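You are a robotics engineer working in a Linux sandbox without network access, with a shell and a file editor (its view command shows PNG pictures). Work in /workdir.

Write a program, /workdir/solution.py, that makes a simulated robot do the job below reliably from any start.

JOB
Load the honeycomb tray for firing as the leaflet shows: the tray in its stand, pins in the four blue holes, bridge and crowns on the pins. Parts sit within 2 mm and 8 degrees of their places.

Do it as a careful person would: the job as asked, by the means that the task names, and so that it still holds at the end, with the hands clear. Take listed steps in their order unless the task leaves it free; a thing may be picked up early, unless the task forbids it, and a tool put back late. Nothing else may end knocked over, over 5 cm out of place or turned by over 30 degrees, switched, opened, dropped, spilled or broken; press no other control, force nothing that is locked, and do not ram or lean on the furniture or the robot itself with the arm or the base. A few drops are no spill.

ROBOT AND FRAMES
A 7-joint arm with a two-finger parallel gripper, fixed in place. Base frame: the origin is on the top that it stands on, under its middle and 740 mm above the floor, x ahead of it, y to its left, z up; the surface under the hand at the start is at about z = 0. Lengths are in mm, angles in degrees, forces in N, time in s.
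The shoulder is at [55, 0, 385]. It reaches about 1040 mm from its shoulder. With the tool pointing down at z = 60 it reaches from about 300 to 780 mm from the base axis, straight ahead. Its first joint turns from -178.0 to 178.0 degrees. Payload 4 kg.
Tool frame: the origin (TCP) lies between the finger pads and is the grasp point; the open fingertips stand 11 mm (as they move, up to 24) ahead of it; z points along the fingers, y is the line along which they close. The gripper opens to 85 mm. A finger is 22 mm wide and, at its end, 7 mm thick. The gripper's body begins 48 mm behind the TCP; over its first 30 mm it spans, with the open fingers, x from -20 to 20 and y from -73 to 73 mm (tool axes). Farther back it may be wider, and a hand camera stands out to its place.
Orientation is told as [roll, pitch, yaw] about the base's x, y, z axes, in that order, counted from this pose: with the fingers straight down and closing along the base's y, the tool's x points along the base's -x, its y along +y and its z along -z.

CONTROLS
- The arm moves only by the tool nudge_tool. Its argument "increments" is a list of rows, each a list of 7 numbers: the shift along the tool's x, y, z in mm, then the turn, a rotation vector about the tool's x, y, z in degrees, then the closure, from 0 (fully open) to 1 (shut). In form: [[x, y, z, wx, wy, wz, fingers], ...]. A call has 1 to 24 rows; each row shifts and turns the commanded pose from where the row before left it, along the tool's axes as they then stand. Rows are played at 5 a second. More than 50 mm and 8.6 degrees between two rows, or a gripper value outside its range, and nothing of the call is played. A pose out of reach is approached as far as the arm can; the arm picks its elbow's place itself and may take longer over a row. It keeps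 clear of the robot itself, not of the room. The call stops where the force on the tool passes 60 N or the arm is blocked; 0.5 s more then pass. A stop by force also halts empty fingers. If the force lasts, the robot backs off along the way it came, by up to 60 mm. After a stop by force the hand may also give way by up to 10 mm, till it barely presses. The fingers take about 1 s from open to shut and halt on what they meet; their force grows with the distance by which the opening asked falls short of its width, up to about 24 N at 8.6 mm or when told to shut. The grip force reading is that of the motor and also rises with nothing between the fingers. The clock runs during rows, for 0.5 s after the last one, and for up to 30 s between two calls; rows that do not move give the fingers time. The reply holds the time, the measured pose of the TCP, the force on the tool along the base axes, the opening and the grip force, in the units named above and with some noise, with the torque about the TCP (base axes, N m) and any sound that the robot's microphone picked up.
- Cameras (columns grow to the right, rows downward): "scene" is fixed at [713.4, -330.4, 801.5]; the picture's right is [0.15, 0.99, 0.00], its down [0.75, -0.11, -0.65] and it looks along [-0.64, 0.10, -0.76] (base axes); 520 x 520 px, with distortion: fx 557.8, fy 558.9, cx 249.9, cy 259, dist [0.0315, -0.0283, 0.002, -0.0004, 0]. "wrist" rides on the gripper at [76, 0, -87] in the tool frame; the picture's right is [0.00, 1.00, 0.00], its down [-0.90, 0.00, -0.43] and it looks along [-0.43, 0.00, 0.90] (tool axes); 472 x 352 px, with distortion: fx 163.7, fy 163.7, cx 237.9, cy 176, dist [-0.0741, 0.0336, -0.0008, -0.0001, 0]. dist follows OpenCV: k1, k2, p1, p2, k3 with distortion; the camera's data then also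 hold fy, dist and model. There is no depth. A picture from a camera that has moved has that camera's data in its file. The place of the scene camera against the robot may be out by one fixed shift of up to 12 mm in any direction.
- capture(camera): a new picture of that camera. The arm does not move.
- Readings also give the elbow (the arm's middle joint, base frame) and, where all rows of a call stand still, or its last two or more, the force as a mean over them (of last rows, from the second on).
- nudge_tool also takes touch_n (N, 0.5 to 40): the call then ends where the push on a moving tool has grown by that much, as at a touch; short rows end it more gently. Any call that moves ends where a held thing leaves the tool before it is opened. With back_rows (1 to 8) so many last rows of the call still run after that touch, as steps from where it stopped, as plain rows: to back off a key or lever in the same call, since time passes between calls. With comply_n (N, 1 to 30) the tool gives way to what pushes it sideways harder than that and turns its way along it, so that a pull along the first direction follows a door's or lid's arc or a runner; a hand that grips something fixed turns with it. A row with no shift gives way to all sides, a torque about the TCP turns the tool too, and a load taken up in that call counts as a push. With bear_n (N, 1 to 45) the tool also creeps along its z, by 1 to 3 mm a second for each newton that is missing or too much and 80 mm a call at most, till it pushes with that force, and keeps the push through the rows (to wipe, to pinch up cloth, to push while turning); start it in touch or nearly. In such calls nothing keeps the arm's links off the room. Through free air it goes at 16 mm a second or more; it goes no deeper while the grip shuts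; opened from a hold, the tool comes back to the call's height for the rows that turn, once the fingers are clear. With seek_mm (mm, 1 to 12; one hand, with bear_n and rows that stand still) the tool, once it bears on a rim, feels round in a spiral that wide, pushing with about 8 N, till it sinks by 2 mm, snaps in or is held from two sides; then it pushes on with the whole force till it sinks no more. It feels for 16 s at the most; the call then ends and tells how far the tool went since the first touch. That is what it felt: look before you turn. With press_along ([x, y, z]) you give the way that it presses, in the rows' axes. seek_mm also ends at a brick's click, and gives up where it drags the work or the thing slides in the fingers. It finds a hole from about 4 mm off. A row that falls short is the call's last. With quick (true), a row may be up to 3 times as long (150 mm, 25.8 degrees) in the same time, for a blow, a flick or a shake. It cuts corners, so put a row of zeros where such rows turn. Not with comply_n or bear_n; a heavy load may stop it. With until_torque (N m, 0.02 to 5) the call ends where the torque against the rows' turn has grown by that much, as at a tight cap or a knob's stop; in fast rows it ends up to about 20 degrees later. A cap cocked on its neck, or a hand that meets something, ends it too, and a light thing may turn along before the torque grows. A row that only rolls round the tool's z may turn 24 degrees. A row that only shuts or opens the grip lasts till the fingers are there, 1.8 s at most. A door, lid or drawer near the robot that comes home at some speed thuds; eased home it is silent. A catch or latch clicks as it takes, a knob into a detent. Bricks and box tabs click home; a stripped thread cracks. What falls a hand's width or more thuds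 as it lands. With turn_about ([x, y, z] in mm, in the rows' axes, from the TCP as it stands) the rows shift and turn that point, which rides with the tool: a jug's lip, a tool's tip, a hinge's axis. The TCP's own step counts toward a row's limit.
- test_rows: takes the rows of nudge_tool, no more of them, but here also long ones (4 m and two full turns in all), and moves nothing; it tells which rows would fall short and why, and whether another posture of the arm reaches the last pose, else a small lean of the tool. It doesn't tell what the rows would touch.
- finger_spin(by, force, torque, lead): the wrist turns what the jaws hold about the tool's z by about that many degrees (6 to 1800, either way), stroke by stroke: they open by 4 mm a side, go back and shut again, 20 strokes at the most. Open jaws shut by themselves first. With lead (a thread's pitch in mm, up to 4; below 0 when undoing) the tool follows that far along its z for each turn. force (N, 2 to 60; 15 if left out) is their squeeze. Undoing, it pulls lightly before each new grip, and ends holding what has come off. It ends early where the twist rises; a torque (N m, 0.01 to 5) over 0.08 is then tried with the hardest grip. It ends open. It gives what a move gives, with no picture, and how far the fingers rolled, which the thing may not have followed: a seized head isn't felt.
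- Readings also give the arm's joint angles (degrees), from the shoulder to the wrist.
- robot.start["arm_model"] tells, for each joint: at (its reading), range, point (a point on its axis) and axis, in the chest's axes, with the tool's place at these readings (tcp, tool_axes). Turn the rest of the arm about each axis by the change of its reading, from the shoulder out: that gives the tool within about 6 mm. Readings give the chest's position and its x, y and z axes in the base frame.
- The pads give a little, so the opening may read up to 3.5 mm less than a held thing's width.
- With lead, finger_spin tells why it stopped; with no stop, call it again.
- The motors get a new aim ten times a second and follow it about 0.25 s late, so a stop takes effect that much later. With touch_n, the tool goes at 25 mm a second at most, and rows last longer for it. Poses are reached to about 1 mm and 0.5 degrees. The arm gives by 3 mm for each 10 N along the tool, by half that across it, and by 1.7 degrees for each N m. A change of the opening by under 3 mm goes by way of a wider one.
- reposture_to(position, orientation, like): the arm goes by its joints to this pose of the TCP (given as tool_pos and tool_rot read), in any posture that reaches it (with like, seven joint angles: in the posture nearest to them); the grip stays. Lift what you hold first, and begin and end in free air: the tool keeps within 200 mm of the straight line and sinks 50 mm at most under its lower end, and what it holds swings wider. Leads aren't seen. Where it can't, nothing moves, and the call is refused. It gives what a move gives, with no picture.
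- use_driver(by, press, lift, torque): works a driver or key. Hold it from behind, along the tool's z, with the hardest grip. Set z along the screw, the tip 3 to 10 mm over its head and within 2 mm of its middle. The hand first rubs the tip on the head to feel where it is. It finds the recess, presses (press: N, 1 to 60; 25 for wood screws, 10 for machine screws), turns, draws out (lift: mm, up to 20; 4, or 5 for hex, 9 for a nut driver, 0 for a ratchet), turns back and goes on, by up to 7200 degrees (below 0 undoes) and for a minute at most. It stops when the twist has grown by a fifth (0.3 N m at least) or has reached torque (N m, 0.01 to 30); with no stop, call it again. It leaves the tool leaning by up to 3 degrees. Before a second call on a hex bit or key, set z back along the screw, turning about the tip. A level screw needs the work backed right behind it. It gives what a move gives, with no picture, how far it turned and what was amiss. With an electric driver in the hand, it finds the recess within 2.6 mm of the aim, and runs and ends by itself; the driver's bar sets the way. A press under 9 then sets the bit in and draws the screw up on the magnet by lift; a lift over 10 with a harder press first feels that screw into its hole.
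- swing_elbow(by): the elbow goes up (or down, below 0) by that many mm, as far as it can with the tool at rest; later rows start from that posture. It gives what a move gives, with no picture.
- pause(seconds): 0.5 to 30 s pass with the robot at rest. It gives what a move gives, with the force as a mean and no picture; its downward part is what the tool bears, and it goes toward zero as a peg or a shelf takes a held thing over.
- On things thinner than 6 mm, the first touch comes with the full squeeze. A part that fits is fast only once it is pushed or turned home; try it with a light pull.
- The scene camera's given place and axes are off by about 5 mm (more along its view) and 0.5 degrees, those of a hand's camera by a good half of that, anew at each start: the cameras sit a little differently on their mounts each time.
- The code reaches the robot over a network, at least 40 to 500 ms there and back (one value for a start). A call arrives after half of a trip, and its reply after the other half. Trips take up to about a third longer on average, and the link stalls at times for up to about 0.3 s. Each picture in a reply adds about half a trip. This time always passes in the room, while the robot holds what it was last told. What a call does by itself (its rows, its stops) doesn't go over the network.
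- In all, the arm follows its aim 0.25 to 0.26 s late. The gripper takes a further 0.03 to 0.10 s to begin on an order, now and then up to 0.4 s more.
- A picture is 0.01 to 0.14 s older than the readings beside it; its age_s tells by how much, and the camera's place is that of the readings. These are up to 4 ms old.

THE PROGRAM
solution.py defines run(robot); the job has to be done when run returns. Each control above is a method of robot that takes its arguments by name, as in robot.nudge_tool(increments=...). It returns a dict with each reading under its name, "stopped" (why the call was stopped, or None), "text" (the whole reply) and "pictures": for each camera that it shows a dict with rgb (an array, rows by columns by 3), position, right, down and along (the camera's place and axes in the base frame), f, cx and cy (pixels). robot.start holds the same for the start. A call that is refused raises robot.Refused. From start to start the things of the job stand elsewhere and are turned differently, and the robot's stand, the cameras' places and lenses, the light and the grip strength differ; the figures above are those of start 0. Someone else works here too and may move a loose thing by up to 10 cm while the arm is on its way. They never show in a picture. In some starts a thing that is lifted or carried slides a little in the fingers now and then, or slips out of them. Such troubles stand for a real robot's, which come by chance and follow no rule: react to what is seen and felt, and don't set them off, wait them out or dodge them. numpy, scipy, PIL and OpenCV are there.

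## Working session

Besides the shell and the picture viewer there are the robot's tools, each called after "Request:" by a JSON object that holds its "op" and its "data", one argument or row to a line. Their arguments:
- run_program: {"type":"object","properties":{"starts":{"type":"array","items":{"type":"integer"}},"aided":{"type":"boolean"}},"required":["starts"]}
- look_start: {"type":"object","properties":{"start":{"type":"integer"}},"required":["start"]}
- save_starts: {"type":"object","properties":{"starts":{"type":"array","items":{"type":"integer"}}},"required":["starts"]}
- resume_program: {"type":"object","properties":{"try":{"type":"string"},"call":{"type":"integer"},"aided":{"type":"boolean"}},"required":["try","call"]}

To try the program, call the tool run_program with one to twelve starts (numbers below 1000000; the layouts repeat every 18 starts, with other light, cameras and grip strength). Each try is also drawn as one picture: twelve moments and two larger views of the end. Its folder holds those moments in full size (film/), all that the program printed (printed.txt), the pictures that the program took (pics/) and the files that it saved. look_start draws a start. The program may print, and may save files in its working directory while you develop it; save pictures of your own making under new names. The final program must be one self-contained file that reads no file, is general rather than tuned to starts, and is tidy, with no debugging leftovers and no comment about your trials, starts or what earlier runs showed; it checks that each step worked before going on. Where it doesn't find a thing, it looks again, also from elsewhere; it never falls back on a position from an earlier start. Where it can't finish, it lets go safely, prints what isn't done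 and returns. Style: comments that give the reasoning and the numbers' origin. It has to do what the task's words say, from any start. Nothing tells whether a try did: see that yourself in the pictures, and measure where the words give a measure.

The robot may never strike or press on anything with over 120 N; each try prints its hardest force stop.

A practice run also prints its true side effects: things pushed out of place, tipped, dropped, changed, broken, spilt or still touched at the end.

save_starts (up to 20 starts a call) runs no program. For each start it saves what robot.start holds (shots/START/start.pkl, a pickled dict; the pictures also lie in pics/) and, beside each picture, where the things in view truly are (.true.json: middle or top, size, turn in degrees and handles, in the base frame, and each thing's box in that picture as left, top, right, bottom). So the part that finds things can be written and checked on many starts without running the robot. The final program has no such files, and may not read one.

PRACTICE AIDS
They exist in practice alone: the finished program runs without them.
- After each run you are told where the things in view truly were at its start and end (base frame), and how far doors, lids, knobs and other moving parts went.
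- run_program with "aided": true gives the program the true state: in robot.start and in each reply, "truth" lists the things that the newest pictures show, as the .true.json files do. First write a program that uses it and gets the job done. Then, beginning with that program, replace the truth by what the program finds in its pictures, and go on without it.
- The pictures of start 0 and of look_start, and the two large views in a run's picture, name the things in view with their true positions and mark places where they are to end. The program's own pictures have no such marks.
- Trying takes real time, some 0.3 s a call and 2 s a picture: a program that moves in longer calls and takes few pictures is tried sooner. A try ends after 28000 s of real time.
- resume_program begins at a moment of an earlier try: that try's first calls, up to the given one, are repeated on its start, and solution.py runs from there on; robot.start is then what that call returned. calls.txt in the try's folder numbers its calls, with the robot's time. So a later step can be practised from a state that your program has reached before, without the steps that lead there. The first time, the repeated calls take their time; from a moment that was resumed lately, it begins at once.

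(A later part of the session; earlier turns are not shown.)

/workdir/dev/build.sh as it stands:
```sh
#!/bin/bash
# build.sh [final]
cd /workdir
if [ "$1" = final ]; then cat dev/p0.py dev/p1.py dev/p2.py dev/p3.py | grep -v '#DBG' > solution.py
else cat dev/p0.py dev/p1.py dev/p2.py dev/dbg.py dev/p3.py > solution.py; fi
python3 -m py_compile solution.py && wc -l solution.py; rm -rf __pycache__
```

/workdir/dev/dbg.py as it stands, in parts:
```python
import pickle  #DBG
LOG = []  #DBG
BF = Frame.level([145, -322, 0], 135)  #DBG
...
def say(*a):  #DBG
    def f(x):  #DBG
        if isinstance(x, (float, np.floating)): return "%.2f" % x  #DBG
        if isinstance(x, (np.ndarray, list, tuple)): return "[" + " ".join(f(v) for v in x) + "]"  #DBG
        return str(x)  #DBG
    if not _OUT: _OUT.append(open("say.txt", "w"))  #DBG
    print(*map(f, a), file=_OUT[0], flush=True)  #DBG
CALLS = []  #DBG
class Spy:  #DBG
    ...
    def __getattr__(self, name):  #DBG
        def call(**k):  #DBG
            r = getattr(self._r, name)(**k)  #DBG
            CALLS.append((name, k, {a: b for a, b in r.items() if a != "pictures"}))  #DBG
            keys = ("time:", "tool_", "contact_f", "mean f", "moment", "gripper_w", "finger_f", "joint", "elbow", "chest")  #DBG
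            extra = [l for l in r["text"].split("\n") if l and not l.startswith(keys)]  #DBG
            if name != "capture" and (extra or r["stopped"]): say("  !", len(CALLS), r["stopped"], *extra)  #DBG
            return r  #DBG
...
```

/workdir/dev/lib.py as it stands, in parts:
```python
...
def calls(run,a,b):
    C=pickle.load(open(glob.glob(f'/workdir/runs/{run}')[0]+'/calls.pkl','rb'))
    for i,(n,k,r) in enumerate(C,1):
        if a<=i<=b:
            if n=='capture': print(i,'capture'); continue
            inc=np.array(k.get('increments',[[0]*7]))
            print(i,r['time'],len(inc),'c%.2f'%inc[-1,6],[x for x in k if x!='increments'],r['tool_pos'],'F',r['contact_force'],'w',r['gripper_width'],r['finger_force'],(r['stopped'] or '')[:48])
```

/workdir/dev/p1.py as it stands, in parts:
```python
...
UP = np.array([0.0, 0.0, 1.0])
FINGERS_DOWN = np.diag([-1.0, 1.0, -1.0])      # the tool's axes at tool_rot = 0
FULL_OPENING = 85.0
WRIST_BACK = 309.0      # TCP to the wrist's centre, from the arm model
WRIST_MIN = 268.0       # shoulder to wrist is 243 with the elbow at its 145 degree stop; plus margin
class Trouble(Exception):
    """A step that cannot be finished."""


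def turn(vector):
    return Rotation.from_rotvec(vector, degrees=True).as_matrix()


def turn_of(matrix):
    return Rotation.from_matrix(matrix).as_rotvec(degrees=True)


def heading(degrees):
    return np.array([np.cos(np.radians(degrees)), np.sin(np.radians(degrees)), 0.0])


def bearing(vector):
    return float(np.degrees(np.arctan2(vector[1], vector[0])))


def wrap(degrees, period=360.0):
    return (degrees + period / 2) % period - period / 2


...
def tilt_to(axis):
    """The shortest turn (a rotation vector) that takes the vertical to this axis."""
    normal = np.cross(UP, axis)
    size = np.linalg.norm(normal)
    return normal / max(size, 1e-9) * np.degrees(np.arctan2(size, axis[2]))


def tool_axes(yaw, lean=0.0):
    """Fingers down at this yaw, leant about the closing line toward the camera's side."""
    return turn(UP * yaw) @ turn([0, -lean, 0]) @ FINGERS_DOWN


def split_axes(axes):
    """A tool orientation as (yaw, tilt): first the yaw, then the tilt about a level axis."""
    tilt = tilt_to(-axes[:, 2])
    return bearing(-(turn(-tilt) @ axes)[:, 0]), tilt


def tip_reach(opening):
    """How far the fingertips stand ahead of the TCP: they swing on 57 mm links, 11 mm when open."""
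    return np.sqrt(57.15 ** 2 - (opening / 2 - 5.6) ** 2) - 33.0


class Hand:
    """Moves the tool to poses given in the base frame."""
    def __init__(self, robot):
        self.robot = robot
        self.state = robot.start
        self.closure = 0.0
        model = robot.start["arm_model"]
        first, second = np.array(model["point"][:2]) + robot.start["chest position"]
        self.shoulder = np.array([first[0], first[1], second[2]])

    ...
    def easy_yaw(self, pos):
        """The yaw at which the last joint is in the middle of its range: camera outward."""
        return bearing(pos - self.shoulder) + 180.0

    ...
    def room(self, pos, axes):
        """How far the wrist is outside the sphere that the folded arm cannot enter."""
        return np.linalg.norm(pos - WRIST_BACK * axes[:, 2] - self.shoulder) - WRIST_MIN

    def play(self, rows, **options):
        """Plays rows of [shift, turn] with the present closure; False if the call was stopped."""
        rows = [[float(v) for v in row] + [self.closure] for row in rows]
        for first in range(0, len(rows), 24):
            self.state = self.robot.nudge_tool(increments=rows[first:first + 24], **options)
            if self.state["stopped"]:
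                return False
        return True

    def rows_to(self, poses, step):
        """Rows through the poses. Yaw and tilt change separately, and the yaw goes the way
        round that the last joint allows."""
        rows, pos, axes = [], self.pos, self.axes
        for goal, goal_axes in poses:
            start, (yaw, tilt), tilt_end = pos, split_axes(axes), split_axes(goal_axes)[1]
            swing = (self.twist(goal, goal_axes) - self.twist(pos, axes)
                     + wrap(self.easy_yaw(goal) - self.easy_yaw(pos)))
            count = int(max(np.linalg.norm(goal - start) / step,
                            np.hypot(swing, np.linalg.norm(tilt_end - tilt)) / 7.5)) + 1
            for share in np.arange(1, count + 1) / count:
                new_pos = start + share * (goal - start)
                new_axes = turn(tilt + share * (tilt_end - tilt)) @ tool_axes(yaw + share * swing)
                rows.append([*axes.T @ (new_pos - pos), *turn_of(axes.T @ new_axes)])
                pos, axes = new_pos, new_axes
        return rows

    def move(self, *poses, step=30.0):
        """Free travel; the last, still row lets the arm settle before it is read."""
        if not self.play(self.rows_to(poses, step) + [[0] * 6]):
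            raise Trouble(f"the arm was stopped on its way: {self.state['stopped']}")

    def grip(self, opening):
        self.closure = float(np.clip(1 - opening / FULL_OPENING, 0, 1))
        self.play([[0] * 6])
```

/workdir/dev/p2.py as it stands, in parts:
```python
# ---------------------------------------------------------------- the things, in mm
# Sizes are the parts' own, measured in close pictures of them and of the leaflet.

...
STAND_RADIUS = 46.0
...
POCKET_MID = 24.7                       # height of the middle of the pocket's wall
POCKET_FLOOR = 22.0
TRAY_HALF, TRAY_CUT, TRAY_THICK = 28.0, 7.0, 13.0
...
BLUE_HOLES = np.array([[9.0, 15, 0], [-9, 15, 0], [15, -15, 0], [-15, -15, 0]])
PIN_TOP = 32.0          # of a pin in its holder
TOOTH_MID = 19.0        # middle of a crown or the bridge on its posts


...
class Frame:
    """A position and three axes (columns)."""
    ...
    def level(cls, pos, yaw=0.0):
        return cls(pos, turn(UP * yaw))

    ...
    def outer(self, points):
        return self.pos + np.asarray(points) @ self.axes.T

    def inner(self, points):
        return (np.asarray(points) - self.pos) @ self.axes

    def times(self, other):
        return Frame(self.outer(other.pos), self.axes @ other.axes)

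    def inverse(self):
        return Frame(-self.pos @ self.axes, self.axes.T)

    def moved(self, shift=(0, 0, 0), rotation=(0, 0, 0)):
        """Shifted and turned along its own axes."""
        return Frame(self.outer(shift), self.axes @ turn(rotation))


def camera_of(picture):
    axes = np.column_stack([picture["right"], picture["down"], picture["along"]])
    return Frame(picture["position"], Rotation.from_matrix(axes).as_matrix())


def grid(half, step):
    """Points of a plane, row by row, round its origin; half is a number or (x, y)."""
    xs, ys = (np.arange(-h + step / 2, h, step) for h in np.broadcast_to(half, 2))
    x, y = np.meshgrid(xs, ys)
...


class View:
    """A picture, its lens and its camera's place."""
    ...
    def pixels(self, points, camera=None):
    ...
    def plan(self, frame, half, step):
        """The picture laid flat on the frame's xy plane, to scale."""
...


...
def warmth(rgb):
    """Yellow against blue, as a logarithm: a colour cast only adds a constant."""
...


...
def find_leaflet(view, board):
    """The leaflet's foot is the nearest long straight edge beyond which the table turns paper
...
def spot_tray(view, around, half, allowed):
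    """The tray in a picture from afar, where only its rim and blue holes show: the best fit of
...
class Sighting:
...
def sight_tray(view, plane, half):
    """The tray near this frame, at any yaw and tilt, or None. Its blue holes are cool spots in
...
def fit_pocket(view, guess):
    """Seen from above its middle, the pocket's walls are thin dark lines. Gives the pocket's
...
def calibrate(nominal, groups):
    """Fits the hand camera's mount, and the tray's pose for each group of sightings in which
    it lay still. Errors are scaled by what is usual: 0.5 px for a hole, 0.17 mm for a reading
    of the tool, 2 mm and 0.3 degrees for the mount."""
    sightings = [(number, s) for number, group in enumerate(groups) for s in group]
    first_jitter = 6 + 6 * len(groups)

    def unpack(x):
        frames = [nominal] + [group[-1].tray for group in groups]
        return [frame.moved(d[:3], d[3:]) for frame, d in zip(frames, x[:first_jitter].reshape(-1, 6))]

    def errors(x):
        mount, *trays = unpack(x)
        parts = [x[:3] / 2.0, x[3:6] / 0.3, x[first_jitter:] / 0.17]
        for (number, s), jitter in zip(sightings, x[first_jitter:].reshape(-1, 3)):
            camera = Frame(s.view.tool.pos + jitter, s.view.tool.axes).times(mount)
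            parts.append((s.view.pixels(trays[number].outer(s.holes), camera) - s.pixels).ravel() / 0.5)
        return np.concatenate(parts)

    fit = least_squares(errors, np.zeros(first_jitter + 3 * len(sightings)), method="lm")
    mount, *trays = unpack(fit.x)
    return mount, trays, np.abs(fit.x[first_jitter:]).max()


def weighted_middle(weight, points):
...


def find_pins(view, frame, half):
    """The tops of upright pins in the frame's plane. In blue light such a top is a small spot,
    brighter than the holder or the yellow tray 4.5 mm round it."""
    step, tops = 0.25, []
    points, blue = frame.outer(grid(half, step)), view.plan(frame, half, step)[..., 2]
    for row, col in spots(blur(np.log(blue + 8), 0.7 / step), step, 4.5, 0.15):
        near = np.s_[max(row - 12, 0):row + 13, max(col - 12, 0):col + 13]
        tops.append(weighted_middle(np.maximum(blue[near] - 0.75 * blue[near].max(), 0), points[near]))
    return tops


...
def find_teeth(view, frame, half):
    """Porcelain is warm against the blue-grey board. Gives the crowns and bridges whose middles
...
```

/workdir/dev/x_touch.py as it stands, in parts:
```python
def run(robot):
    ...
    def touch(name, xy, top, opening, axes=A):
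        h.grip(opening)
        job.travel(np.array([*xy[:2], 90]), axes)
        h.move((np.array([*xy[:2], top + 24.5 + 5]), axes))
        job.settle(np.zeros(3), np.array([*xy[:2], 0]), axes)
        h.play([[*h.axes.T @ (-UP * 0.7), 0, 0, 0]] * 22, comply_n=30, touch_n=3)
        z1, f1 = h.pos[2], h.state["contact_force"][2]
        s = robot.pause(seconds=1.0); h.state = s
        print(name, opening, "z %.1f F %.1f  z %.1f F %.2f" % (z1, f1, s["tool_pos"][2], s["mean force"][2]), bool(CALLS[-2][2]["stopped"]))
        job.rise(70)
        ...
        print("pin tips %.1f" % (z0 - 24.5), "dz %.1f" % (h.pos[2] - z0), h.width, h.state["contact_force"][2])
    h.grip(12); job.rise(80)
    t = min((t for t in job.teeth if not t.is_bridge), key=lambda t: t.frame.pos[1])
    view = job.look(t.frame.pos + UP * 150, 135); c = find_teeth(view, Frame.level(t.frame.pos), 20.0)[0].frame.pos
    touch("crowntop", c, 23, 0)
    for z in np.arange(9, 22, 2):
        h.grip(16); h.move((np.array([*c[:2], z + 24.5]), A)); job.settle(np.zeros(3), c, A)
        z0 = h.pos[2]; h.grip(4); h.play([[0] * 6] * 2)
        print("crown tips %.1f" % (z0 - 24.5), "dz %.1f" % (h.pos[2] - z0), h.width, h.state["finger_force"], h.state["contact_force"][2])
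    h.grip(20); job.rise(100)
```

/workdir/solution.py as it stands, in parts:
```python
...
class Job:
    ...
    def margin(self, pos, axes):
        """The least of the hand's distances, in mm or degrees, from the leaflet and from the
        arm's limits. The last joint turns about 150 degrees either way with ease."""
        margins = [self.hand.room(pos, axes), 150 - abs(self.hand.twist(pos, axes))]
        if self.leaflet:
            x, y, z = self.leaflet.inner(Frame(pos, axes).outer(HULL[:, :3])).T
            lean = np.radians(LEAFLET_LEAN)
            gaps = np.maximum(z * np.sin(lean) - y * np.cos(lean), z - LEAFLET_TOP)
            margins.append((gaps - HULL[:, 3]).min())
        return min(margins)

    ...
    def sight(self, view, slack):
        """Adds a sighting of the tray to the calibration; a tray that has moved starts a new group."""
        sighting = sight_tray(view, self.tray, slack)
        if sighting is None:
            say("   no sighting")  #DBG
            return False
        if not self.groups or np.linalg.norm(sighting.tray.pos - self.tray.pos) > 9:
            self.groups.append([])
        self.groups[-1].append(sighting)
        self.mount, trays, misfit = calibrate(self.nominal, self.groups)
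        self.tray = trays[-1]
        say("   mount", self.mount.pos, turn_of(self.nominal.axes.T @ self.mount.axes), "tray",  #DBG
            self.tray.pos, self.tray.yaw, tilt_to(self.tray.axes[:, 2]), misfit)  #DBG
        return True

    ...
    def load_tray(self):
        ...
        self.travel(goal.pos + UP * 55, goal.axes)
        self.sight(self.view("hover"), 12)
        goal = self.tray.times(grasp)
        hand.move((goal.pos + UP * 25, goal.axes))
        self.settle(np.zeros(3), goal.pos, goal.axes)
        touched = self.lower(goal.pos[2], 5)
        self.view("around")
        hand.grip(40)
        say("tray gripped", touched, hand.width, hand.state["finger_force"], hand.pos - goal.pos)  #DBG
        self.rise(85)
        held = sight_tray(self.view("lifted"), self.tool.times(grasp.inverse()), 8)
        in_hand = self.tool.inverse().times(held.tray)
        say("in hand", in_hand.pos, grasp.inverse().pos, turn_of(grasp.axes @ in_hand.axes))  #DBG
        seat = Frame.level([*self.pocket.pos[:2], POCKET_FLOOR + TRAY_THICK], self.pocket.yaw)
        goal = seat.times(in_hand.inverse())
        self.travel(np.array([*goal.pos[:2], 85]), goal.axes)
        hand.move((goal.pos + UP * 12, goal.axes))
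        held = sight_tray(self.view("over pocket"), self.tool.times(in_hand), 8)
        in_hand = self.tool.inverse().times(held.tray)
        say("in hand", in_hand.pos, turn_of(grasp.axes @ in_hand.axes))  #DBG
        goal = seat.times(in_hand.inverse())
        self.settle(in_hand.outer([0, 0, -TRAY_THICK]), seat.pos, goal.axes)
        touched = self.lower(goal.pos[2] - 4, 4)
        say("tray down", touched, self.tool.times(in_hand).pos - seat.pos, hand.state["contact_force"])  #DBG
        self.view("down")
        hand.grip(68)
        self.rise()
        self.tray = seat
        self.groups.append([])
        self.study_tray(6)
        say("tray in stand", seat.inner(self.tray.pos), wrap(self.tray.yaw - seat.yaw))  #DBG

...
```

```bash
cd /workdir && python3 - <<'E'
s=open('dev/p1.py').read()
s=s.replace('''    """A step that cannot be finished."""
''','''    """A step that cannot be finished."""


class Retry(Exception):
    """A try at a step that went wrong in a way that another try may mend."""
''')
s=s.replace("        self.closure = 0.0\n        model","        self.closure, self.holding = 0.0, False\n        model")
a=s.index("    def play(self"); b=s.index("    def rows_to")
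s=s[:a]+'''    def is_empty(self):
        """Fingers with nothing between them reach the opening that they are asked for."""
        return self.width < FULL_OPENING * (1 - self.closure) + 1.5

    def play(self, rows, **options):
        """Plays rows of [shift, turn] with the present closure; False if the call was stopped."""
        rows = [[float(v) for v in row] + [self.closure] for row in rows]
        for first in range(0, len(rows), 24):
            self.state = self.robot.nudge_tool(increments=rows[first:first + 24], **options)
            stopped = self.state["stopped"] or ""
            if "left the tool" in stopped or self.holding and self.is_empty():
                self.holding = False
                raise Retry("it slipped out of the fingers")
            if stopped:
                return False
        return True

'''+s[b:]
a=s.index("    def move(self")
s=s[:a]+'''    def move(self, *poses, step=30.0):
        """Free travel; the last, still row lets the arm settle before it is read."""
        if not self.play(self.rows_to(poses, step) + [STILL]):
            raise Retry(f"the arm was stopped on its way ({self.state['stopped']})")

    def shift(self, vector, step, **options):
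        """A short straight move in whole millimetres, the arm's own steps. Told to give way only
        at 30 N, the arm keeps its line to 0.3 mm instead of 1 mm."""
        vector = np.round(vector)
        count = int(np.linalg.norm(vector) / step) + 1
        return self.play([[*self.axes.T @ vector / count, 0, 0, 0]] * count, comply_n=30, **options)

    def lower(self, height, step=1.5):
        """Down to this height of the TCP; True if it touched something first. 4 N is well above
        the force reading's noise, and at 1.5 mm a row the late stop adds about 6 N."""
        return not self.shift(UP * (height - self.pos[2]), step, touch_n=4)

    def rise(self, height):
        if self.pos[2] < height - 1:
            self.shift(UP * (height - self.pos[2]), 12.0)

    def settle(self, point, target, axes, within):
        """Brings a point that rides with the tool over the target. The arm moves in whole
        millimetres and half degrees; half degrees, on the lever from the TCP to the point,
        make up the fractions."""
        for _ in range(6):
            pos, now = self.pos, self.axes
            askew = turn_of(axes @ now.T)
            if np.linalg.norm((target - pos - now @ point)[:2]) < within and abs(askew).max() < 0.9:
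                return
            options = []
            for extra in itertools.product((-0.5, 0, 0.5), (-0.5, 0, 0.5), (0,)):
                rotation = np.round(2 * askew) / 2 + extra
                rest = (target - pos - turn(rotation) @ now @ point) * [1, 1, 0]
                cost = np.linalg.norm(rest - np.round(rest)) + 0.2 * np.linalg.norm(rotation - askew)
                options.append((cost, [*now.T @ np.round(rest), *now.T @ rotation]))
            row = min(options)[1]
            if not np.any(row):
                return
            self.play([row, STILL], comply_n=30)

    def open(self, opening):
        self.closure, self.holding = float(np.clip(1 - opening / FULL_OPENING, 0, 1)), False
        self.play([STILL])

    def take(self, width, squeeze):
        """Closes on a thing of this width, asking for so many millimetres less."""
        self.open(width - squeeze)
        if self.is_empty() or abs(self.width - width) > 2.0:
            raise Retry(f"the fingers closed to {self.width} mm instead of {width} mm")
        self.holding = True
'''
s=s.replace("FULL_OPENING = 85.0\n","STILL = [0.0] * 6\nFULL_OPENING = 85.0\n")
open('dev/p1.py','w').write(s)

s=open('dev/p2.py').read()
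s=s.replace('''step, 4.5, 0.15):
        near = np.s_[max(row - 12, 0):row + 13, max(col - 12, 0):col + 13]
        tops.append(weighted_middle(np.maximum(blue[near] - 0.75 * blue[near].max(), 0), points[near]))
''','''step, 4.5, 0.2):
        near = np.s_[max(row - 12, 0):row + 13, max(col - 12, 0):col + 13]
        top = weighted_middle(np.maximum(blue[near] - 0.75 * blue[near].max(), 0), points[near])
        if all(np.linalg.norm(top - other) > 8 for other in tops):      # else a glint on its side
            tops.append(top)
''')
s=s.replace('''    of the tool, 2 mm and 0.3 degrees for the mount."""''','''    of the tool, and for the mount 0.3 degrees, 2.5 mm sideways and 4 mm along its view."""''')
s=s.replace("x[:3] / 2.0, x[3:6]","x[:3] / [2.5, 2.5, 4.0], x[3:6]")
s=s.replace('''    mount, *trays = unpack(fit.x)
    return mount, trays, np.abs(fit.x[first_jitter:]).max()''','''    mount, *trays = unpack(fit.x)
    last = fit.fun[-sightings[-1][1].pixels.size:]
    agrees = np.abs(fit.x[first_jitter:]).max() < 0.8 and np.median(abs(last)) < 1.0
    return mount, trays[-1], agrees''')
s=s.replace('''"""Fits the hand camera's mount, and the tray's pose for each group of sightings in which
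    it lay still. Errors''','''"""Fits the hand camera's mount to groups of sightings in which the tray lay still. Gives the
    mount, the tray's last pose, and whether all agree. Errors''')
s=s.replace("PIN_TOP = 32.0          # of a pin in its holder\nTOOTH_MID = 19.0        # middle of a crown or the bridge on its posts\n",
'''PIN_WIDTH, PIN_LENGTH, PIN_FOOT = 4.8, 25.0, 7.5    # the narrow foot goes into a hole
PIN_TOP = 32.0          # of a pin in its holder
PIN_STANDS = PIN_LENGTH - PIN_FOOT                  # above the tray
TOOTH_WIDTH, TOOTH_HIGH = 9.6, 9.0                  # a "tooth" is a crown or the bridge
TOOTH_RIM = 14.0        # lower edge of a tooth on its posts
TOOTH_SINKS = 6.0       # how far a pin reaches up into a tooth
''')
s+='''

def covered(view, tray, hole):
    """Whether a tooth hides the pin in this hole. Porcelain is about 0.05 less warm than the
    tray; a bare pin or a blue hole is 0.2 less."""
    plain = np.median(warmth(view.plan(tray, 24.0, 0.5)))
    over = warmth(view.plan(tray.moved(hole + UP * PIN_STANDS), (3.0, 3.5), 0.5))
    return np.percentile(over, 15) > plain - 0.12
'''
open('dev/p2.py','w').write(s)
E
cat > dev/p3.py <<'E'


# ---------------------------------------------------------------- the job

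# Spheres (x, y, z, radius) round the open fingers, the gripper, the camera and the wrist.
HULL = np.array([[0, 42, 0, 20], [0, -42, 0, 20], [0, 48, -58, 30], [0, -48, -58, 30],
                 [0, 0, -110, 50], [78, 0, -97, 34], [0, 0, -200, 60], [0, 0, -300, 70]], float)
LEAFLET_LEAN, LEAFLET_TOP = 27.0, 275.0
CARRY = 95.0            # height of the TCP between places: a held pin clears the loaded tray by 8 mm
CLOSE = 182.0           # height of the camera for close pictures, which puts the TCP at CARRY
TRIES = 6


class Job:
    def __init__(self, robot):
        self.robot, self.hand = robot, Hand(robot)
        self.nominal = self.tool.inverse().times(camera_of(robot.start["pictures"]["wrist"]))
        self.mount, self.groups = self.nominal, []
        self.leaflet = self.board = self.tray = self.seat = None
        self.pins, self.teeth = [], []

    @property
    def tool(self):
        return Frame(self.hand.pos, self.hand.axes)

    # ------------------------------------------------------------ moving and looking

    def margin(self, pos, axes):
        """The least of the hand's distances, in mm or degrees, from the leaflet and from the
        arm's limits. The last joint turns about 150 degrees either way with ease."""
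        margins = [self.hand.room(pos, axes), 150 - abs(self.hand.twist(pos, axes))]
        if self.leaflet:
            _, y, z = self.leaflet.inner(Frame(pos, axes).outer(HULL[:, :3])).T
            lean = np.radians(LEAFLET_LEAN)
            gaps = np.maximum(z * np.sin(lean) - y * np.cos(lean), z - LEAFLET_TOP)
            margins.append((gaps - HULL[:, 3]).min())
        return min(margins)

    def is_clear(self, poses):
        """Whether the way through the poses is no tighter than its two ends."""
        frame = self.tool
        needed = min(0, self.margin(*poses[-1]), self.margin(frame.pos, frame.axes)) - 5
        for row in self.hand.rows_to(poses, 30.0):
            frame = frame.moved(row[:3], row[3:])
            if self.margin(frame.pos, frame.axes) < needed:
                return False
        return True

    def travel(self, pos, axes):
        """Goes straight if that is clear, else by way of the stand, and turns the hand there."""
        way = [(pos, axes)]
        if self.board and not self.is_clear(way):
            hub = np.array([*self.board.pos[:2], max(pos[2], self.hand.pos[2], 130)])
            way = [(hub, self.hand.axes), (hub, axes), (pos, axes)]
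        self.hand.move(*way)

    def view(self, camera="wrist"):
        picture = self.robot.capture(camera=camera)["pictures"][camera]
        if camera == "scene":
            return View(picture)
        LOG.append((sys._getframe(2 if sys._getframe(1).f_code.co_name == "look" else 1).f_code.co_name, picture, dict(self.hand.state, call=len(CALLS), truth=CALLS[-1][2].get("truth")), self.mount.pos, self.mount.axes))  #DBG
        return View(picture, self.tool.times(self.mount), self.tool)

    def look(self, over, height, yaw, lean=0.0):
        """A picture with the camera over this place, the hand as near this yaw and lean as is clear."""
        def pose(change, more):
            axes = tool_axes(yaw + change, lean + more)
            return np.array([*over[:2], height + 1.5 * more]) - axes @ self.mount.pos, axes

        choices = itertools.product(range(-180, 180, 15), (0, 10, 20))
        best = max(choices, key=lambda c: 100 * min(self.margin(*pose(*c)), 5) - abs(c[0]) - 5 * c[1])
        self.travel(*pose(*best))
        return self.view()

    def easy(self, frame):
        """Of the two ways along the frame's x, the one that suits the last joint."""
        yaw = self.hand.easy_yaw(frame.pos)
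        return yaw + wrap(frame.yaw - yaw, 180.0)

    # ------------------------------------------------------------ finding things

    def far_views(self):
        """The fixed camera's picture, then pictures from above the leaflet's height, round the robot."""
        hand = self.hand
        hand.move((hand.pos + UP * max(0, LEAFLET_TOP + 45 - hand.pos[2]), hand.axes))
        yield self.view("scene")
        start = bearing(hand.pos - hand.shoulder)
        for change in (0, 35, 70, 35, 0, -35, -70):
            yield self.look(hand.shoulder + 500 * heading(start + change), 420, start + change + 180)

    def find_board(self):
        """Roughly from afar, then with the leaflet from above. A board scores 0.55 to 0.8."""
        for view in self.far_views():
            camera = view.camera
            aim = camera.pos - camera.axes[:, 2] * camera.pos[2] / camera.axes[2, 2]
            rough, score = find_board(view, aim, 450.0, range(0, 180, 3), 5.0)
            say("board", rough.pos, rough.yaw, score)  #DBG
            if score < 0.45 or np.linalg.norm(rough.pos) > 700:
                continue
            yaw = self.easy(rough)
            view = self.look(rough.pos - 100 * heading(yaw), 410, yaw)
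            board, score = find_board(view, rough.pos, (240.0, 115.0), yaw + np.arange(-5, 5.1, 0.5), 1.5)
            say("board", board.pos, board.yaw, score)  #DBG
            if score > 0.4:
                self.board, self.leaflet = board, find_leaflet(view, board)
                for along in (0, -200):
                    self.leaflet = self.leaflet or find_leaflet(
                        self.look(board.outer([along, 0, 0]), 410, yaw), board)
                say("leaflet", self.leaflet and (board.inner(self.leaflet.pos), self.leaflet.yaw))  #DBG
                return
        raise Trouble("the firing board was not found")

    def sight(self, view, around, half):
        """Looks for the tray in a close picture. Each sighting also improves the camera's
        calibration; one that disagrees with the last ones means that the tray has moved."""
        sighting = sight_tray(view, Frame.level(around), half)
        if sighting is None:
            say("   no sighting")  #DBG
            return False
        agrees = bool(self.groups) and np.linalg.norm(sighting.tray.pos - self.tray.pos) < 12
        if agrees:
            groups = self.groups[:-1] + [self.groups[-1] + [sighting]]
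            mount, tray, agrees = calibrate(self.nominal, groups)
        if not agrees:
            groups = [group for group in self.groups if len(group) > 1] + [[sighting]]
            mount, tray, _ = calibrate(self.nominal, groups)
        self.groups, self.mount, self.tray = groups, mount, tray
        say("   mount", [len(g) for g in groups], self.mount.pos, turn_of(self.nominal.axes.T @ self.mount.axes), "tray",  #DBG
            self.tray.pos, self.tray.yaw, tilt_to(self.tray.axes[:, 2]))  #DBG
        return True

    def study_tray(self, around):
        """Sights the tray from above and from three sides: turning the hand shows where the
        camera sits beside the tool's axis, leaning it shows where along it."""
        easy = self.hand.easy_yaw(around)
        if not self.sight(self.look(around - 40 * heading(easy), CLOSE + 20, easy), around, 110.0):
            return False
        for change, lean, back in ((100, 0, 0), (-100, 0, 0), (0, 25, 110)):
            over = self.tray.pos - back * heading(easy + change)
            self.sight(self.look(over, CLOSE - lean, easy + change, lean), self.tray.pos, 70.0)
        return len(self.groups[-1]) >= 3

    def find_tray(self):
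        """Where it was last, else anywhere in reach before the leaflet, which has trays drawn on
        it. From afar the tray scores 0.6 to 0.85, other things about 0.3."""
        def allowed(points):
            inside = np.linalg.norm(points, axis=-1) < 760
            return inside & (self.leaflet.inner(points)[..., 1] < 0) if self.leaflet else inside

        if self.tray and self.study_tray(self.tray.pos):
            return
        for x, y in ((-100, 0), (-200, -120), (50, -120), (-200, 80)):
            over = self.board.outer([x, y, 0])
            for camera in ("wrist", "scene"):
                view = self.look(over, 410, self.board.yaw) if camera == "wrist" else self.view(camera)
                around, likeness = spot_tray(view, self.board.outer([-60, 0, 0]), 340.0, allowed)
                say("tray?", camera, around, likeness)  #DBG
                if likeness > 0.4 and self.study_tray(around):
                    return
        raise Trouble("the tray was not found")

    def find_seat(self):
        """Where the tray's top belongs: the mean of two sights of the stand's pocket, which is
        looked for in the board's middle first and then along it."""
        for along in (0, -60, 60, -120, 120):
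            guess, found = Frame.level([*self.board.outer([along, 0, 0])[:2], POCKET_MID], self.board.yaw), []
            for change in (0, 90, -60):
                pocket = fit_pocket(self.look(guess.pos, CLOSE, self.board.yaw + change), guess)
                say("   pocket", pocket and (pocket.pos, pocket.yaw, np.array(pocket.info)))  #DBG
                if pocket is None and not found and change:
                    break
                for other in found if pocket else []:
                    if np.linalg.norm(pocket.pos - other.pos) < 2 and abs(wrap(pocket.yaw - other.yaw)) < 2:
                        middle = (pocket.pos + other.pos)[:2] / 2
                        return Frame.level([*middle, POCKET_FLOOR + TRAY_THICK],
                                           other.yaw + wrap(pocket.yaw - other.yaw) / 2)
                if pocket:
                    guess, found = pocket, found + [pocket]
        raise Trouble("the stand's pocket was not found")

    def find_small_parts(self):
        """Scans the board, on both sides of the stand, for pins and teeth in their holders."""
        self.pins, self.teeth = [], []
        for along in (110, -105, -165):
            over = self.board.outer([along, 0, 0])
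            view = self.look(over, CLOSE, self.board.yaw)
            middle = Frame.level([*over[:2], TOOTH_RIM + TOOTH_HIGH / 2], self.board.yaw)
            for tooth in find_teeth(view, middle, (70, 65)):
                if all(np.linalg.norm(tooth.frame.pos - other.frame.pos) > 8 for other in self.teeth):
                    self.teeth.append(tooth)
            taken = [tooth.frame.pos for tooth in self.teeth]
            for top in find_pins(view, Frame.level([*over[:2], PIN_TOP], self.board.yaw), (50, 65)):
                if all(np.linalg.norm((top - other)[:2]) > 15 for other in self.pins + taken):
                    self.pins.append(top)
        say("pins", *self.pins, "teeth", *[(t.frame.pos, t.length) for t in self.teeth])  #DBG

    # ------------------------------------------------------------ the tray

    def tray_grasp(self):
        """The tool's pose in the tray's frame: of four sides and a few leans, the one that keeps
        farthest from limits, pins and the stand, both where the tray lies and at its seat."""
        fingers = np.array([[x, y, 0] for x in (-11, 0, 11) for y in (-41, -33, 33, 41)])
        posts = [(pin, 7) for pin in self.pins] + [(t.frame.pos, t.length / 2) for t in self.teeth]
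        if self.tray.pos[2] < POCKET_FLOOR + 8:
            posts.append((self.seat.pos, STAND_RADIUS))

        def grasp(quarter, lean):
            # The fingers' lowest corner stays 3 mm above the tray's underside.
            axes, depth = tool_axes(quarter, lean), TRAY_THICK - 3 - 11 * abs(np.sin(np.radians(lean)))
            return Frame(-UP * depth - axes[:, 2] * tip_reach(2 * TRAY_HALF), axes)

        def worth(choice):
            here, there = (frame.times(grasp(*choice)) for frame in (self.tray, self.seat))
            gaps = [np.linalg.norm((here.outer(fingers) - at)[:, :2], axis=1).min() - r for at, r in posts]
            least = min(self.margin(here.pos, here.axes), self.margin(there.pos, there.axes), *gaps)
            return min(least, 10) - 0.3 * abs(choice[1]) - abs(self.hand.twist(there.pos, there.axes)) / 100

        choice = max(itertools.product((0, 90, 180, 270), (0, 8, -8, 16, -16)), key=worth)
        say("grasp", choice, worth(choice))  #DBG
        return grasp(*choice)

    def carry_tray(self, goal):
        """To the goal, by the shortest way that does not lead over pins or porcelain."""
        fragile = np.array(self.pins + [tooth.frame.pos for tooth in self.teeth] + [[1e4] * 3])[:, :2]
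        start = self.hand.pos

        def cost(via):
            total = 0.0
            for a, b in ((start, via), (via, goal.pos)):
                gaps = np.linalg.norm(np.linspace(a, b, 20)[:, None, :2] - fragile, axis=2).min(1)
                total += np.linalg.norm(b - a) * (1 + np.maximum(48 - gaps, 0).mean() / 4)
            return total

        vias = [np.array([*p[:2], goal.pos[2]]) for p in self.board.outer(grid((260, 160), 20)).reshape(-1, 3)]
        yaw, tilt = split_axes(goal.axes)
        for via in sorted(vias + [(start + goal.pos) / 2], key=cost)[:40]:
            twist = (self.hand.twist(start, self.hand.axes) + self.hand.twist(goal.pos, goal.axes)) / 2
            way = [(via, turn(tilt) @ tool_axes(self.hand.easy_yaw(via) + twist)), (goal.pos, goal.axes)]
            if self.is_clear(way):
                return self.hand.move(*way, step=20.0)
        self.travel(goal.pos, goal.axes)

    def is_seated(self):
        off = self.seat.inner(self.tray.pos)
        askew = np.linalg.norm(turn_of(self.seat.axes.T @ self.tray.axes))
        say("seated?", off, askew)  #DBG
        return np.linalg.norm(off[:2]) < 2 and abs(off[2]) < 1.6 and askew < 2.5

    def load_tray(self):
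        hand, centre = self.hand, np.zeros(3)
        self.find_tray()
        self.seat = self.find_seat()
        if self.is_seated():
            return
        if not self.pins:
            self.find_small_parts()
        grasp = self.tray_grasp()
        goal = self.tray.times(grasp)
        hand.open(2 * TRAY_HALF + 12)
        self.travel(np.array([*goal.pos[:2], CARRY]), goal.axes)
        # Someone may have moved it meanwhile: look from over it, and again with the fingers round it.
        if not self.sight(self.view(), self.tray.pos, 70.0) or len(self.groups[-1]) == 1:
            raise Retry("the tray is no longer where it was")
        goal = self.tray.times(grasp)
        hand.settle(centre, goal.pos, goal.axes, 1.0)
        if hand.lower(goal.pos[2] + 14, 4.0) or hand.lower(goal.pos[2]) and hand.pos[2] > goal.pos[2] + 3:
            raise Retry("the fingers met something on their way round the tray")
        between = sight_tray(self.view(), self.tray, 45.0)
        if not between or np.linalg.norm(between.tray.pos - self.tray.pos) > 4:
            raise Retry("the tray is not between the fingers")
        hand.take(2 * TRAY_HALF, 16)
        in_hand = self.tool.inverse().times(between.tray)
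        say("tray gripped", hand.width, hand.state["finger_force"], hand.pos - goal.pos, hand.state["contact_force"])  #DBG

        # Carried with its underside 12 mm above the pins; it may slide, so it is measured on arrival.
        lift = PIN_TOP + 12 - POCKET_FLOOR
        goal = self.seat.moved(UP * lift).times(in_hand.inverse())
        hand.rise(max(goal.pos[2], hand.pos[2] + 15))
        self.tray = None
        try:
            self.carry_tray(goal)
        finally:
            self.tray = self.tool.times(in_hand)
        held = sight_tray(self.view(), self.tray, 45.0)
        if held:
            say("in hand", in_hand.pos, self.tool.inverse().times(held.tray).pos)  #DBG
            in_hand = self.tool.inverse().times(held.tray)
        goal, underside = self.seat.times(in_hand.inverse()), in_hand.outer(-UP * TRAY_THICK)
        hand.settle(underside, self.seat.pos, goal.axes, 1.0)
        hand.lower(goal.pos[2] + 8, 4.0)
        # The pocket is 5 mm deep; the fingertips meet its rim with the tray 3 mm in, and it sinks the rest.
        for miss in ((0, 0), (0.7, 0), (-0.7, 0), (0, 0.7), (0, -0.7)):
            hand.settle(underside, self.seat.outer([*miss, 0]), goal.axes, 0.35)
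            touched = hand.lower(goal.pos[2] - 4)
            say("tray down", touched, self.tool.times(in_hand).pos - self.seat.pos, hand.state["contact_force"])  #DBG
            if hand.pos[2] < goal.pos[2] + 3.6:
                break
            hand.rise(hand.pos[2] + 3)
        else:
            hand.lower(goal.pos[2] - 4)
        hand.open(2 * TRAY_HALF + 12)
        hand.rise(CARRY)
        self.tray = self.seat
        self.groups.append([])
        if not (self.study_tray(self.seat.pos) and self.is_seated()):
            raise Retry("the tray does not sit in the pocket")
        self.tray = Frame.level(self.tray.pos, self.tray.yaw)

    # ------------------------------------------------------------ the small parts

    def pick(self, point, tips, axes, width, squeeze):
        """Grips the part at this point, with the fingertips at this height, and lifts it. Gives
        the point in the tool's frame; the fingers centre it along their line."""
        hand, reach = self.hand, np.array([0, 0, tip_reach(width)])
        goal = np.array([*point[:2], tips]) - axes @ reach
        hand.open(width + 9)
        self.travel(np.array([*goal[:2], CARRY]), axes)
        hand.lower(goal[2] + 20, 5.0)
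        hand.settle(reach, point, axes, 0.7)
        if hand.lower(goal[2], 2.5):
            if hand.pos[2] > goal[2] + 2.5:
                raise Retry("the fingers met something on their way round the part")
            hand.shift(UP, 1.0)
        self.view()  #DBG
        hand.take(width, squeeze)
        in_hand = self.tool.inner(point)
        say("gripped", hand.width, hand.state["finger_force"], in_hand, hand.pos[2] - goal[2], hand.state["contact_force"])  #DBG
        hand.rise(CARRY)
        self.view()  #DBG
        return in_hand * [1, 0, 1]

    def put(self, in_hand, target, axes, depth):
        """Lowers the held point through the target, where it enters, by about 'depth', and lets
        go once it is in. Stopped at the entry, it has missed by a hair or has slid down in the
        fingers; feeling round settles both."""
        hand = self.hand
        goal = target - axes @ in_hand
        self.travel(np.array([*goal[:2], CARRY]), axes)
        self.view()  #DBG
        hand.settle(in_hand, target, axes, 0.8)
        if hand.lower(goal[2] + 3, 3.0):
            hand.rise(hand.pos[2] + 3)
        hand.settle(in_hand, target, axes, 0.3)
        say("over", self.tool.outer(in_hand) - target)  #DBG
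        touched = hand.lower(goal[2] - depth - 3)
        say("down", touched, self.tool.outer(in_hand) - target, hand.state["contact_force"], hand.width)  #DBG
        if hand.pos[2] > goal[2] - depth + 2:
            hand.play([STILL] * 3, bear_n=4, seek_mm=2.5, press_along=[float(v) for v in hand.axes.T @ -UP])
            say("seek", self.tool.outer(in_hand) - target, hand.state["contact_force"])  #DBG
        self.view()  #DBG
        hand.open(hand.width + 7)
        hand.rise(CARRY)

    def view_tray(self):
        return self.look(self.tray.pos, CLOSE + 10, self.easy(self.tray))

    def has_pin(self, view, hole):
        top = self.tray.moved(hole + UP * PIN_STANDS)
        return any(np.linalg.norm(pin - top.pos) < 2.5 for pin in find_pins(view, top, 9.0))

    def next_pin(self):
        """The top of a pin that is still in a holder, seen anew from straight above."""
        for _ in range(2):
            while self.pins:
                view = self.look(self.pins[0], CLOSE, self.board.yaw)
                for top in find_pins(view, Frame.level(self.pins[0]), 12.0):
                    return top
                self.pins.pop(0)
            self.find_small_parts()
        raise Trouble("no pin was found")

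    def load_pin(self, hole):
        top, axes = self.next_pin(), tool_axes(self.easy(self.tray))
        say("pin", BF.inner(top))  #DBG
        # Fingertips 2 mm above the shoulder: on the pin's straight part, clear of holder and tray.
        foot = self.pick(top - UP * PIN_LENGTH, top[2] - PIN_STANDS + 2, axes, PIN_WIDTH, 9)
        self.put(foot, self.tray.outer(hole), axes, PIN_FOOT)
        self.pins.pop(0)
        if not self.has_pin(self.view_tray(), hole):
            raise Retry("the pin does not stand in its hole")

    def next_tooth(self, bridge):
        """A crown, or the bridge, that is still on its posts, seen anew from straight above."""
        for _ in range(2):
            for known in [tooth for tooth in self.teeth if tooth.is_bridge == bridge]:
                view = self.look(known.frame.pos, CLOSE, self.board.yaw)
                for tooth in find_teeth(view, Frame.level(known.frame.pos), 22.0):
                    if tooth.is_bridge == bridge:
                        return known, tooth
                self.teeth.remove(known)
            self.find_small_parts()
        raise Trouble(f"no {'bridge' if bridge else 'crown'} was found")

    def load_tooth(self, holes):
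        known, tooth = self.next_tooth(len(holes) == 2)
        say("tooth", BF.inner(tooth.frame.pos), tooth.frame.yaw, tooth.length, tooth.width)  #DBG
        # Pins lean a little in their holes, so aim at their tops as they are seen.
        rim = np.array([*tooth.frame.pos[:2], TOOTH_RIM])
        target = self.tray.outer(holes.mean(0) + UP * PIN_STANDS)
        # Close to the robot the arm cannot fold enough for an upright hand; lean it as little as needed.
        yaw = self.easy(tooth.frame)
        lean = next((lean for lean in range(0, 20, 2)
                     if self.margin(rim + UP * 20, tool_axes(yaw, lean)) > -5), 20)
        # Only the lower half of a tooth has upright walls; the fingertips reach 3.5 mm below them.
        in_hand = self.pick(rim, TOOTH_RIM - 3.5, tool_axes(yaw, lean), TOOTH_WIDTH, 6)
        self.put(in_hand, target, tool_axes(self.easy(self.tray), lean), TOOTH_SINKS)
        self.teeth.remove(known)
        view = self.view_tray()
        if not all(covered(view, self.tray, hole) for hole in holes):
            raise Retry("the tooth does not cover its pins")

    # ------------------------------------------------------------ the whole

    def let_go(self):
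        """Opens the fingers a little, unless they hold something, and rises clear."""
        hand = self.hand
        hand.open(hand.width + 10)
        hand.rise(CARRY)

    def keep_trying(self, step, *arguments):
        for _ in range(TRIES):
            try:
                return step(*arguments)
            except Retry as reason:
                say("RETRY", reason, self.hand.pos, BF.inner(self.hand.pos))  #DBG
                print("retry:", step.__name__, reason)  #DBG
                last = reason
                self.let_go()
                self.view()  #DBG
        raise Trouble(str(last))

    def run(self):
        self.keep_trying(self.find_board)
        self.keep_trying(self.load_tray)
        for hole in BLUE_HOLES:
            self.keep_trying(self.load_pin, hole)
        for holes in (BLUE_HOLES[:2], BLUE_HOLES[2:3], BLUE_HOLES[3:]):
            self.keep_trying(self.load_tooth, holes)


def run(robot):
    robot = Spy(robot)  #DBG
    job = Job(robot)
    try:
        job.run()
    except Exception as e:  #DBG
        import traceback; say(traceback.format_exc()); print("EXC", repr(e))  #DBG
    finally:  #DBG
        pickle.dump(LOG, open("log.pkl", "wb")); pickle.dump(CALLS, open("calls.pkl", "wb"))  #DBG
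E
python3 - <<'E'
s=open('/workdir/dev/p3.py').read()
s=s.replace('''        self.tray = self.seat
        self.groups.append([])
''','''        self.tray = self.tool.times(in_hand)
''').replace('''        self.tray = None
        try:
            self.carry_tray(goal)''','''        try:
            self.carry_tray(goal)''')
s=s.replace('''        agrees = bool(self.groups) and np.linalg.norm(sighting.tray.pos - self.tray.pos) < 12''','''        agrees = bool(self.groups) and np.linalg.norm(sighting.tray.pos - self.groups[-1][-1].tray.pos) < 14''')
open('/workdir/dev/p3.py','w').write(s)
s=open('/workdir/dev/dbg.py').read()
s=s.replace("import pickle  #DBG","import pickle, sys  #DBG")
s=s.replace('''if name != "capture" and (extra or r["stopped"]): say("  !", len(CALLS), r["stopped"], *extra)''','''extra = [l for l in extra if not l.startswith("stopped in row")]  #DBG
            if name != "capture" and (extra or r["stopped"] and "as much as was asked" not in r["stopped"]): say("  !", len(CALLS), (r["stopped"] or "").split(";")[0], *extra)''')
open('/workdir/dev/dbg.py','w').write(s)
E
dev/build.sh
```

```text
1051 solution.py
```

Request:
{"op": "run_program", "data": {
  "starts": [2,3,4,9],
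  "aided": true
}}

```text
start 2: the program ran to its end; ended at 357 s after 248 calls; force stops 0; side effects: none; picture: runs/014_start2/film.png
truly, at the start (base frame, mm): honeycomb tray middle [212.0, -525.0, 10.0], turned 37.0 degrees; firing pin middle [226.0, -452.0, 20.0], turned -45.0 degrees; firing pin middle [204.0, -430.0, 20.0], turned -45.0 degrees; firing pin middle [181.0, -407.0, 20.0], turned -45.0 degrees; firing pin middle [249.0, -475.0, 20.0], turned -45.0 degrees; unglazed crown middle [57.0, -283.0, 19.0], turned 135.0 degrees; unglazed crown middle [29.0, -254.0, 19.0], turned 135.0 degrees; porcelain bridge middle [85.0, -226.0, 19.0], turned 135.0 degrees; steel tray stand middle [145.0, -322.0, 16.0], turned 135.0 degrees; firing board middle [145.0, -322.0, 10.0], turned 135.0 degrees
truly, at the end (base frame, mm): honeycomb tray middle [145.0, -317.0, 29.0], turned 136.0 degrees; firing pin middle [144.0, -296.0, 40.0], turned -44.0 degrees; firing pin middle [141.0, -334.0, 40.0], turned -42.0 degrees; firing pin middle [127.0, -322.0, 40.0], turned -45.0 degrees; firing pin middle [166.0, -317.0, 40.0], turned -44.0 degrees; unglazed crown middle [154.0, -297.0, 40.0], turned -131.0 degrees; unglazed crown middle [148.0, -302.0, 39.0], turned -137.0 degrees; porcelain bridge middle [133.0, -317.0, 40.0], turned 140.0 degrees; steel tray stand middle [145.0, -317.0, 16.0], turned 135.0 degrees; firing board middle [141.0, -316.0, 10.0], turned 134.0 degrees; leaflet middle [-74.0, -487.0, 133.0], turned 135.0 degrees; folded teal shirt middle [470.0, -652.0, 29.0], turned 136.0 degrees
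retry: load_tooth the tooth does not cover its pins
retry: load_tooth the tooth does not cover its pins
EXC Trouble('no crown was found')

start 3: the program ran to its end; ended at 328 s after 226 calls; force stops 0; side effects: none; picture: runs/014_start3/film.png
truly, at the start (base frame, mm): honeycomb tray middle [315.0, -431.0, 13.0], turned -8.0 degrees; firing pin middle [226.0, -452.0, 20.0], turned -45.0 degrees; firing pin middle [204.0, -430.0, 20.0], turned -45.0 degrees; firing pin middle [181.0, -407.0, 20.0], turned -45.0 degrees; firing pin middle [249.0, -475.0, 20.0], turned -45.0 degrees; unglazed crown middle [57.0, -283.0, 19.0], turned 135.0 degrees; unglazed crown middle [29.0, -254.0, 19.0], turned 135.0 degrees; porcelain bridge middle [85.0, -226.0, 19.0], turned 135.0 degrees; leaflet middle [-117.0, -452.0, 133.0], turned 127.0 degrees; steel tray stand middle [145.0, -322.0, 16.0], turned 135.0 degrees; firing board middle [145.0, -322.0, 10.0], turned 135.0 degrees
truly, at the end (base frame, mm): honeycomb tray middle [156.0, -327.0, 29.0], turned 137.0 degrees; firing pin middle [153.0, -344.0, 40.0], turned -43.0 degrees; firing pin middle [155.0, -306.0, 40.0], turned -46.0 degrees; firing pin middle [177.0, -326.0, 40.0], turned -43.0 degrees; unglazed crown middle [152.0, -299.0, 40.0], turned -144.0 degrees; unglazed crown middle [143.0, -303.0, 39.0], turned 106.0 degrees; porcelain bridge middle [142.0, -343.0, 48.0], turned 105.0 degrees; steel tray stand middle [156.0, -326.0, 16.0], turned 137.0 degrees; firing board middle [153.0, -326.0, 10.0], turned 136.0 degrees; leaflet middle [-117.0, -452.0, 133.0], turned 127.0 degrees; folded teal shirt middle [470.0, -652.0, 29.0], turned 136.0 degrees
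retry: load_tooth the tooth does not cover its pins
retry: load_tooth the tooth does not cover its pins
EXC Trouble('no crown was found')

start 4: the program ran to its end; ended at 412 s after 245 calls; force stops 0; side effects: none; picture: runs/014_start4/film.png
truly, at the start (base frame, mm): honeycomb tray middle [199.0, -198.0, 7.0], turned -11.0 degrees; firing pin middle [226.0, -452.0, 20.0], turned -45.0 degrees; firing pin middle [204.0, -430.0, 20.0], turned -45.0 degrees; firing pin middle [181.0, -407.0, 20.0], turned -45.0 degrees; firing pin middle [249.0, -475.0, 20.0], turned -45.0 degrees; unglazed crown middle [57.0, -283.0, 19.0], turned 135.0 degrees; unglazed crown middle [29.0, -254.0, 19.0], turned 135.0 degrees; porcelain bridge middle [85.0, -226.0, 19.0], turned 135.0 degrees; folded teal shirt middle [470.0, -652.0, 29.0], turned 136.0 degrees; folded teal shirt middle [467.0, -659.0, 9.0], turned 134.0 degrees; steel tray stand middle [145.0, -322.0, 16.0], turned 135.0 degrees; firing board middle [145.0, -322.0, 10.0], turned 135.0 degrees
truly, at the end (base frame, mm): honeycomb tray middle [140.0, -319.0, 29.0], turned 136.0 degrees; firing pin middle [139.0, -298.0, 40.0], turned -19.0 degrees; firing pin middle [136.0, -336.0, 40.0], turned -44.0 degrees; firing pin middle [123.0, -325.0, 40.0], turned -65.0 degrees; firing pin middle [160.0, -319.0, 40.0], turned -62.0 degrees; unglazed crown middle [146.0, -301.0, 40.0], turned -143.0 degrees; unglazed crown middle [164.0, -325.0, 39.0], turned 17.0 degrees; porcelain bridge middle [125.0, -336.0, 48.0], turned 98.0 degrees; steel tray stand middle [140.0, -319.0, 16.0], turned 136.0 degrees; firing board middle [138.0, -318.0, 10.0], turned 135.0 degrees; leaflet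 middle [-48.0, -476.0, 133.0], turned 147.0 degrees; blue mailer front wall middle [194.0, -330.0, -178.0], turned to 0.0 degrees (shut 90.0, open 0.0); dispatch board middle [-124.0, -138.0, -177.0], turned 135.0 degrees
truly, parts that move: blue mailer front wall turns from 90 (shut) to 0 (open) degrees: 0 at the start, 0 to 0 on the way, 0 at the end
retry: load_tooth the fingers closed to 5.7 mm instead of 9.6 mm
retry: load_tooth the fingers closed to 3.0 mm instead of 9.6 mm

start 9: the program ran to its end; ended at 254 s after 164 calls; force stops 0; side effects: none; picture: runs/014_start9/film.png
truly, at the start (base frame, mm): honeycomb tray middle [263.0, -420.0, 13.0], turned -51.0 degrees; firing pin middle [226.0, -452.0, 20.0], turned -45.0 degrees; firing pin middle [204.0, -430.0, 20.0], turned -45.0 degrees; firing pin middle [181.0, -407.0, 20.0], turned -45.0 degrees; firing pin middle [249.0, -475.0, 20.0], turned -45.0 degrees; unglazed crown middle [57.0, -283.0, 19.0], turned 135.0 degrees; unglazed crown middle [29.0, -254.0, 19.0], turned 135.0 degrees; porcelain bridge middle [85.0, -226.0, 19.0], turned 135.0 degrees; leaflet middle [-87.0, -471.0, 133.0], turned 145.0 degrees; steel tray stand middle [145.0, -322.0, 16.0], turned 135.0 degrees; firing board middle [145.0, -322.0, 10.0], turned 135.0 degrees
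truly, at the end (base frame, mm): honeycomb tray middle [145.0, -322.0, 29.0], turned 136.0 degrees; firing pin middle [128.0, -326.0, 40.0], turned -45.0 degrees; firing pin middle [141.0, -339.0, 40.0], turned -45.0 degrees; firing pin middle [144.0, -301.0, 40.0], turned -45.0 degrees; firing pin middle [242.0, -465.0, 13.0], turned -159.0 degrees; unglazed crown middle [57.0, -283.0, 19.0], turned 135.0 degrees; unglazed crown middle [29.0, -254.0, 19.0], turned 135.0 degrees; porcelain bridge middle [85.0, -226.0, 19.0], turned 135.0 degrees; steel tray stand middle [145.0, -322.0, 16.0], turned 135.0 degrees; firing board middle [145.0, -322.0, 10.0], turned 135.0 degrees; leaflet middle [-87.0, -471.0, 133.0], turned 145.0 degrees; folded teal shirt middle [470.0, -652.0, 29.0], turned 136.0 degrees
retry: load_tray the tray is no longer where it was
retry: load_pin it slipped out of the fingers
EXC Trouble('no pin was found')
```

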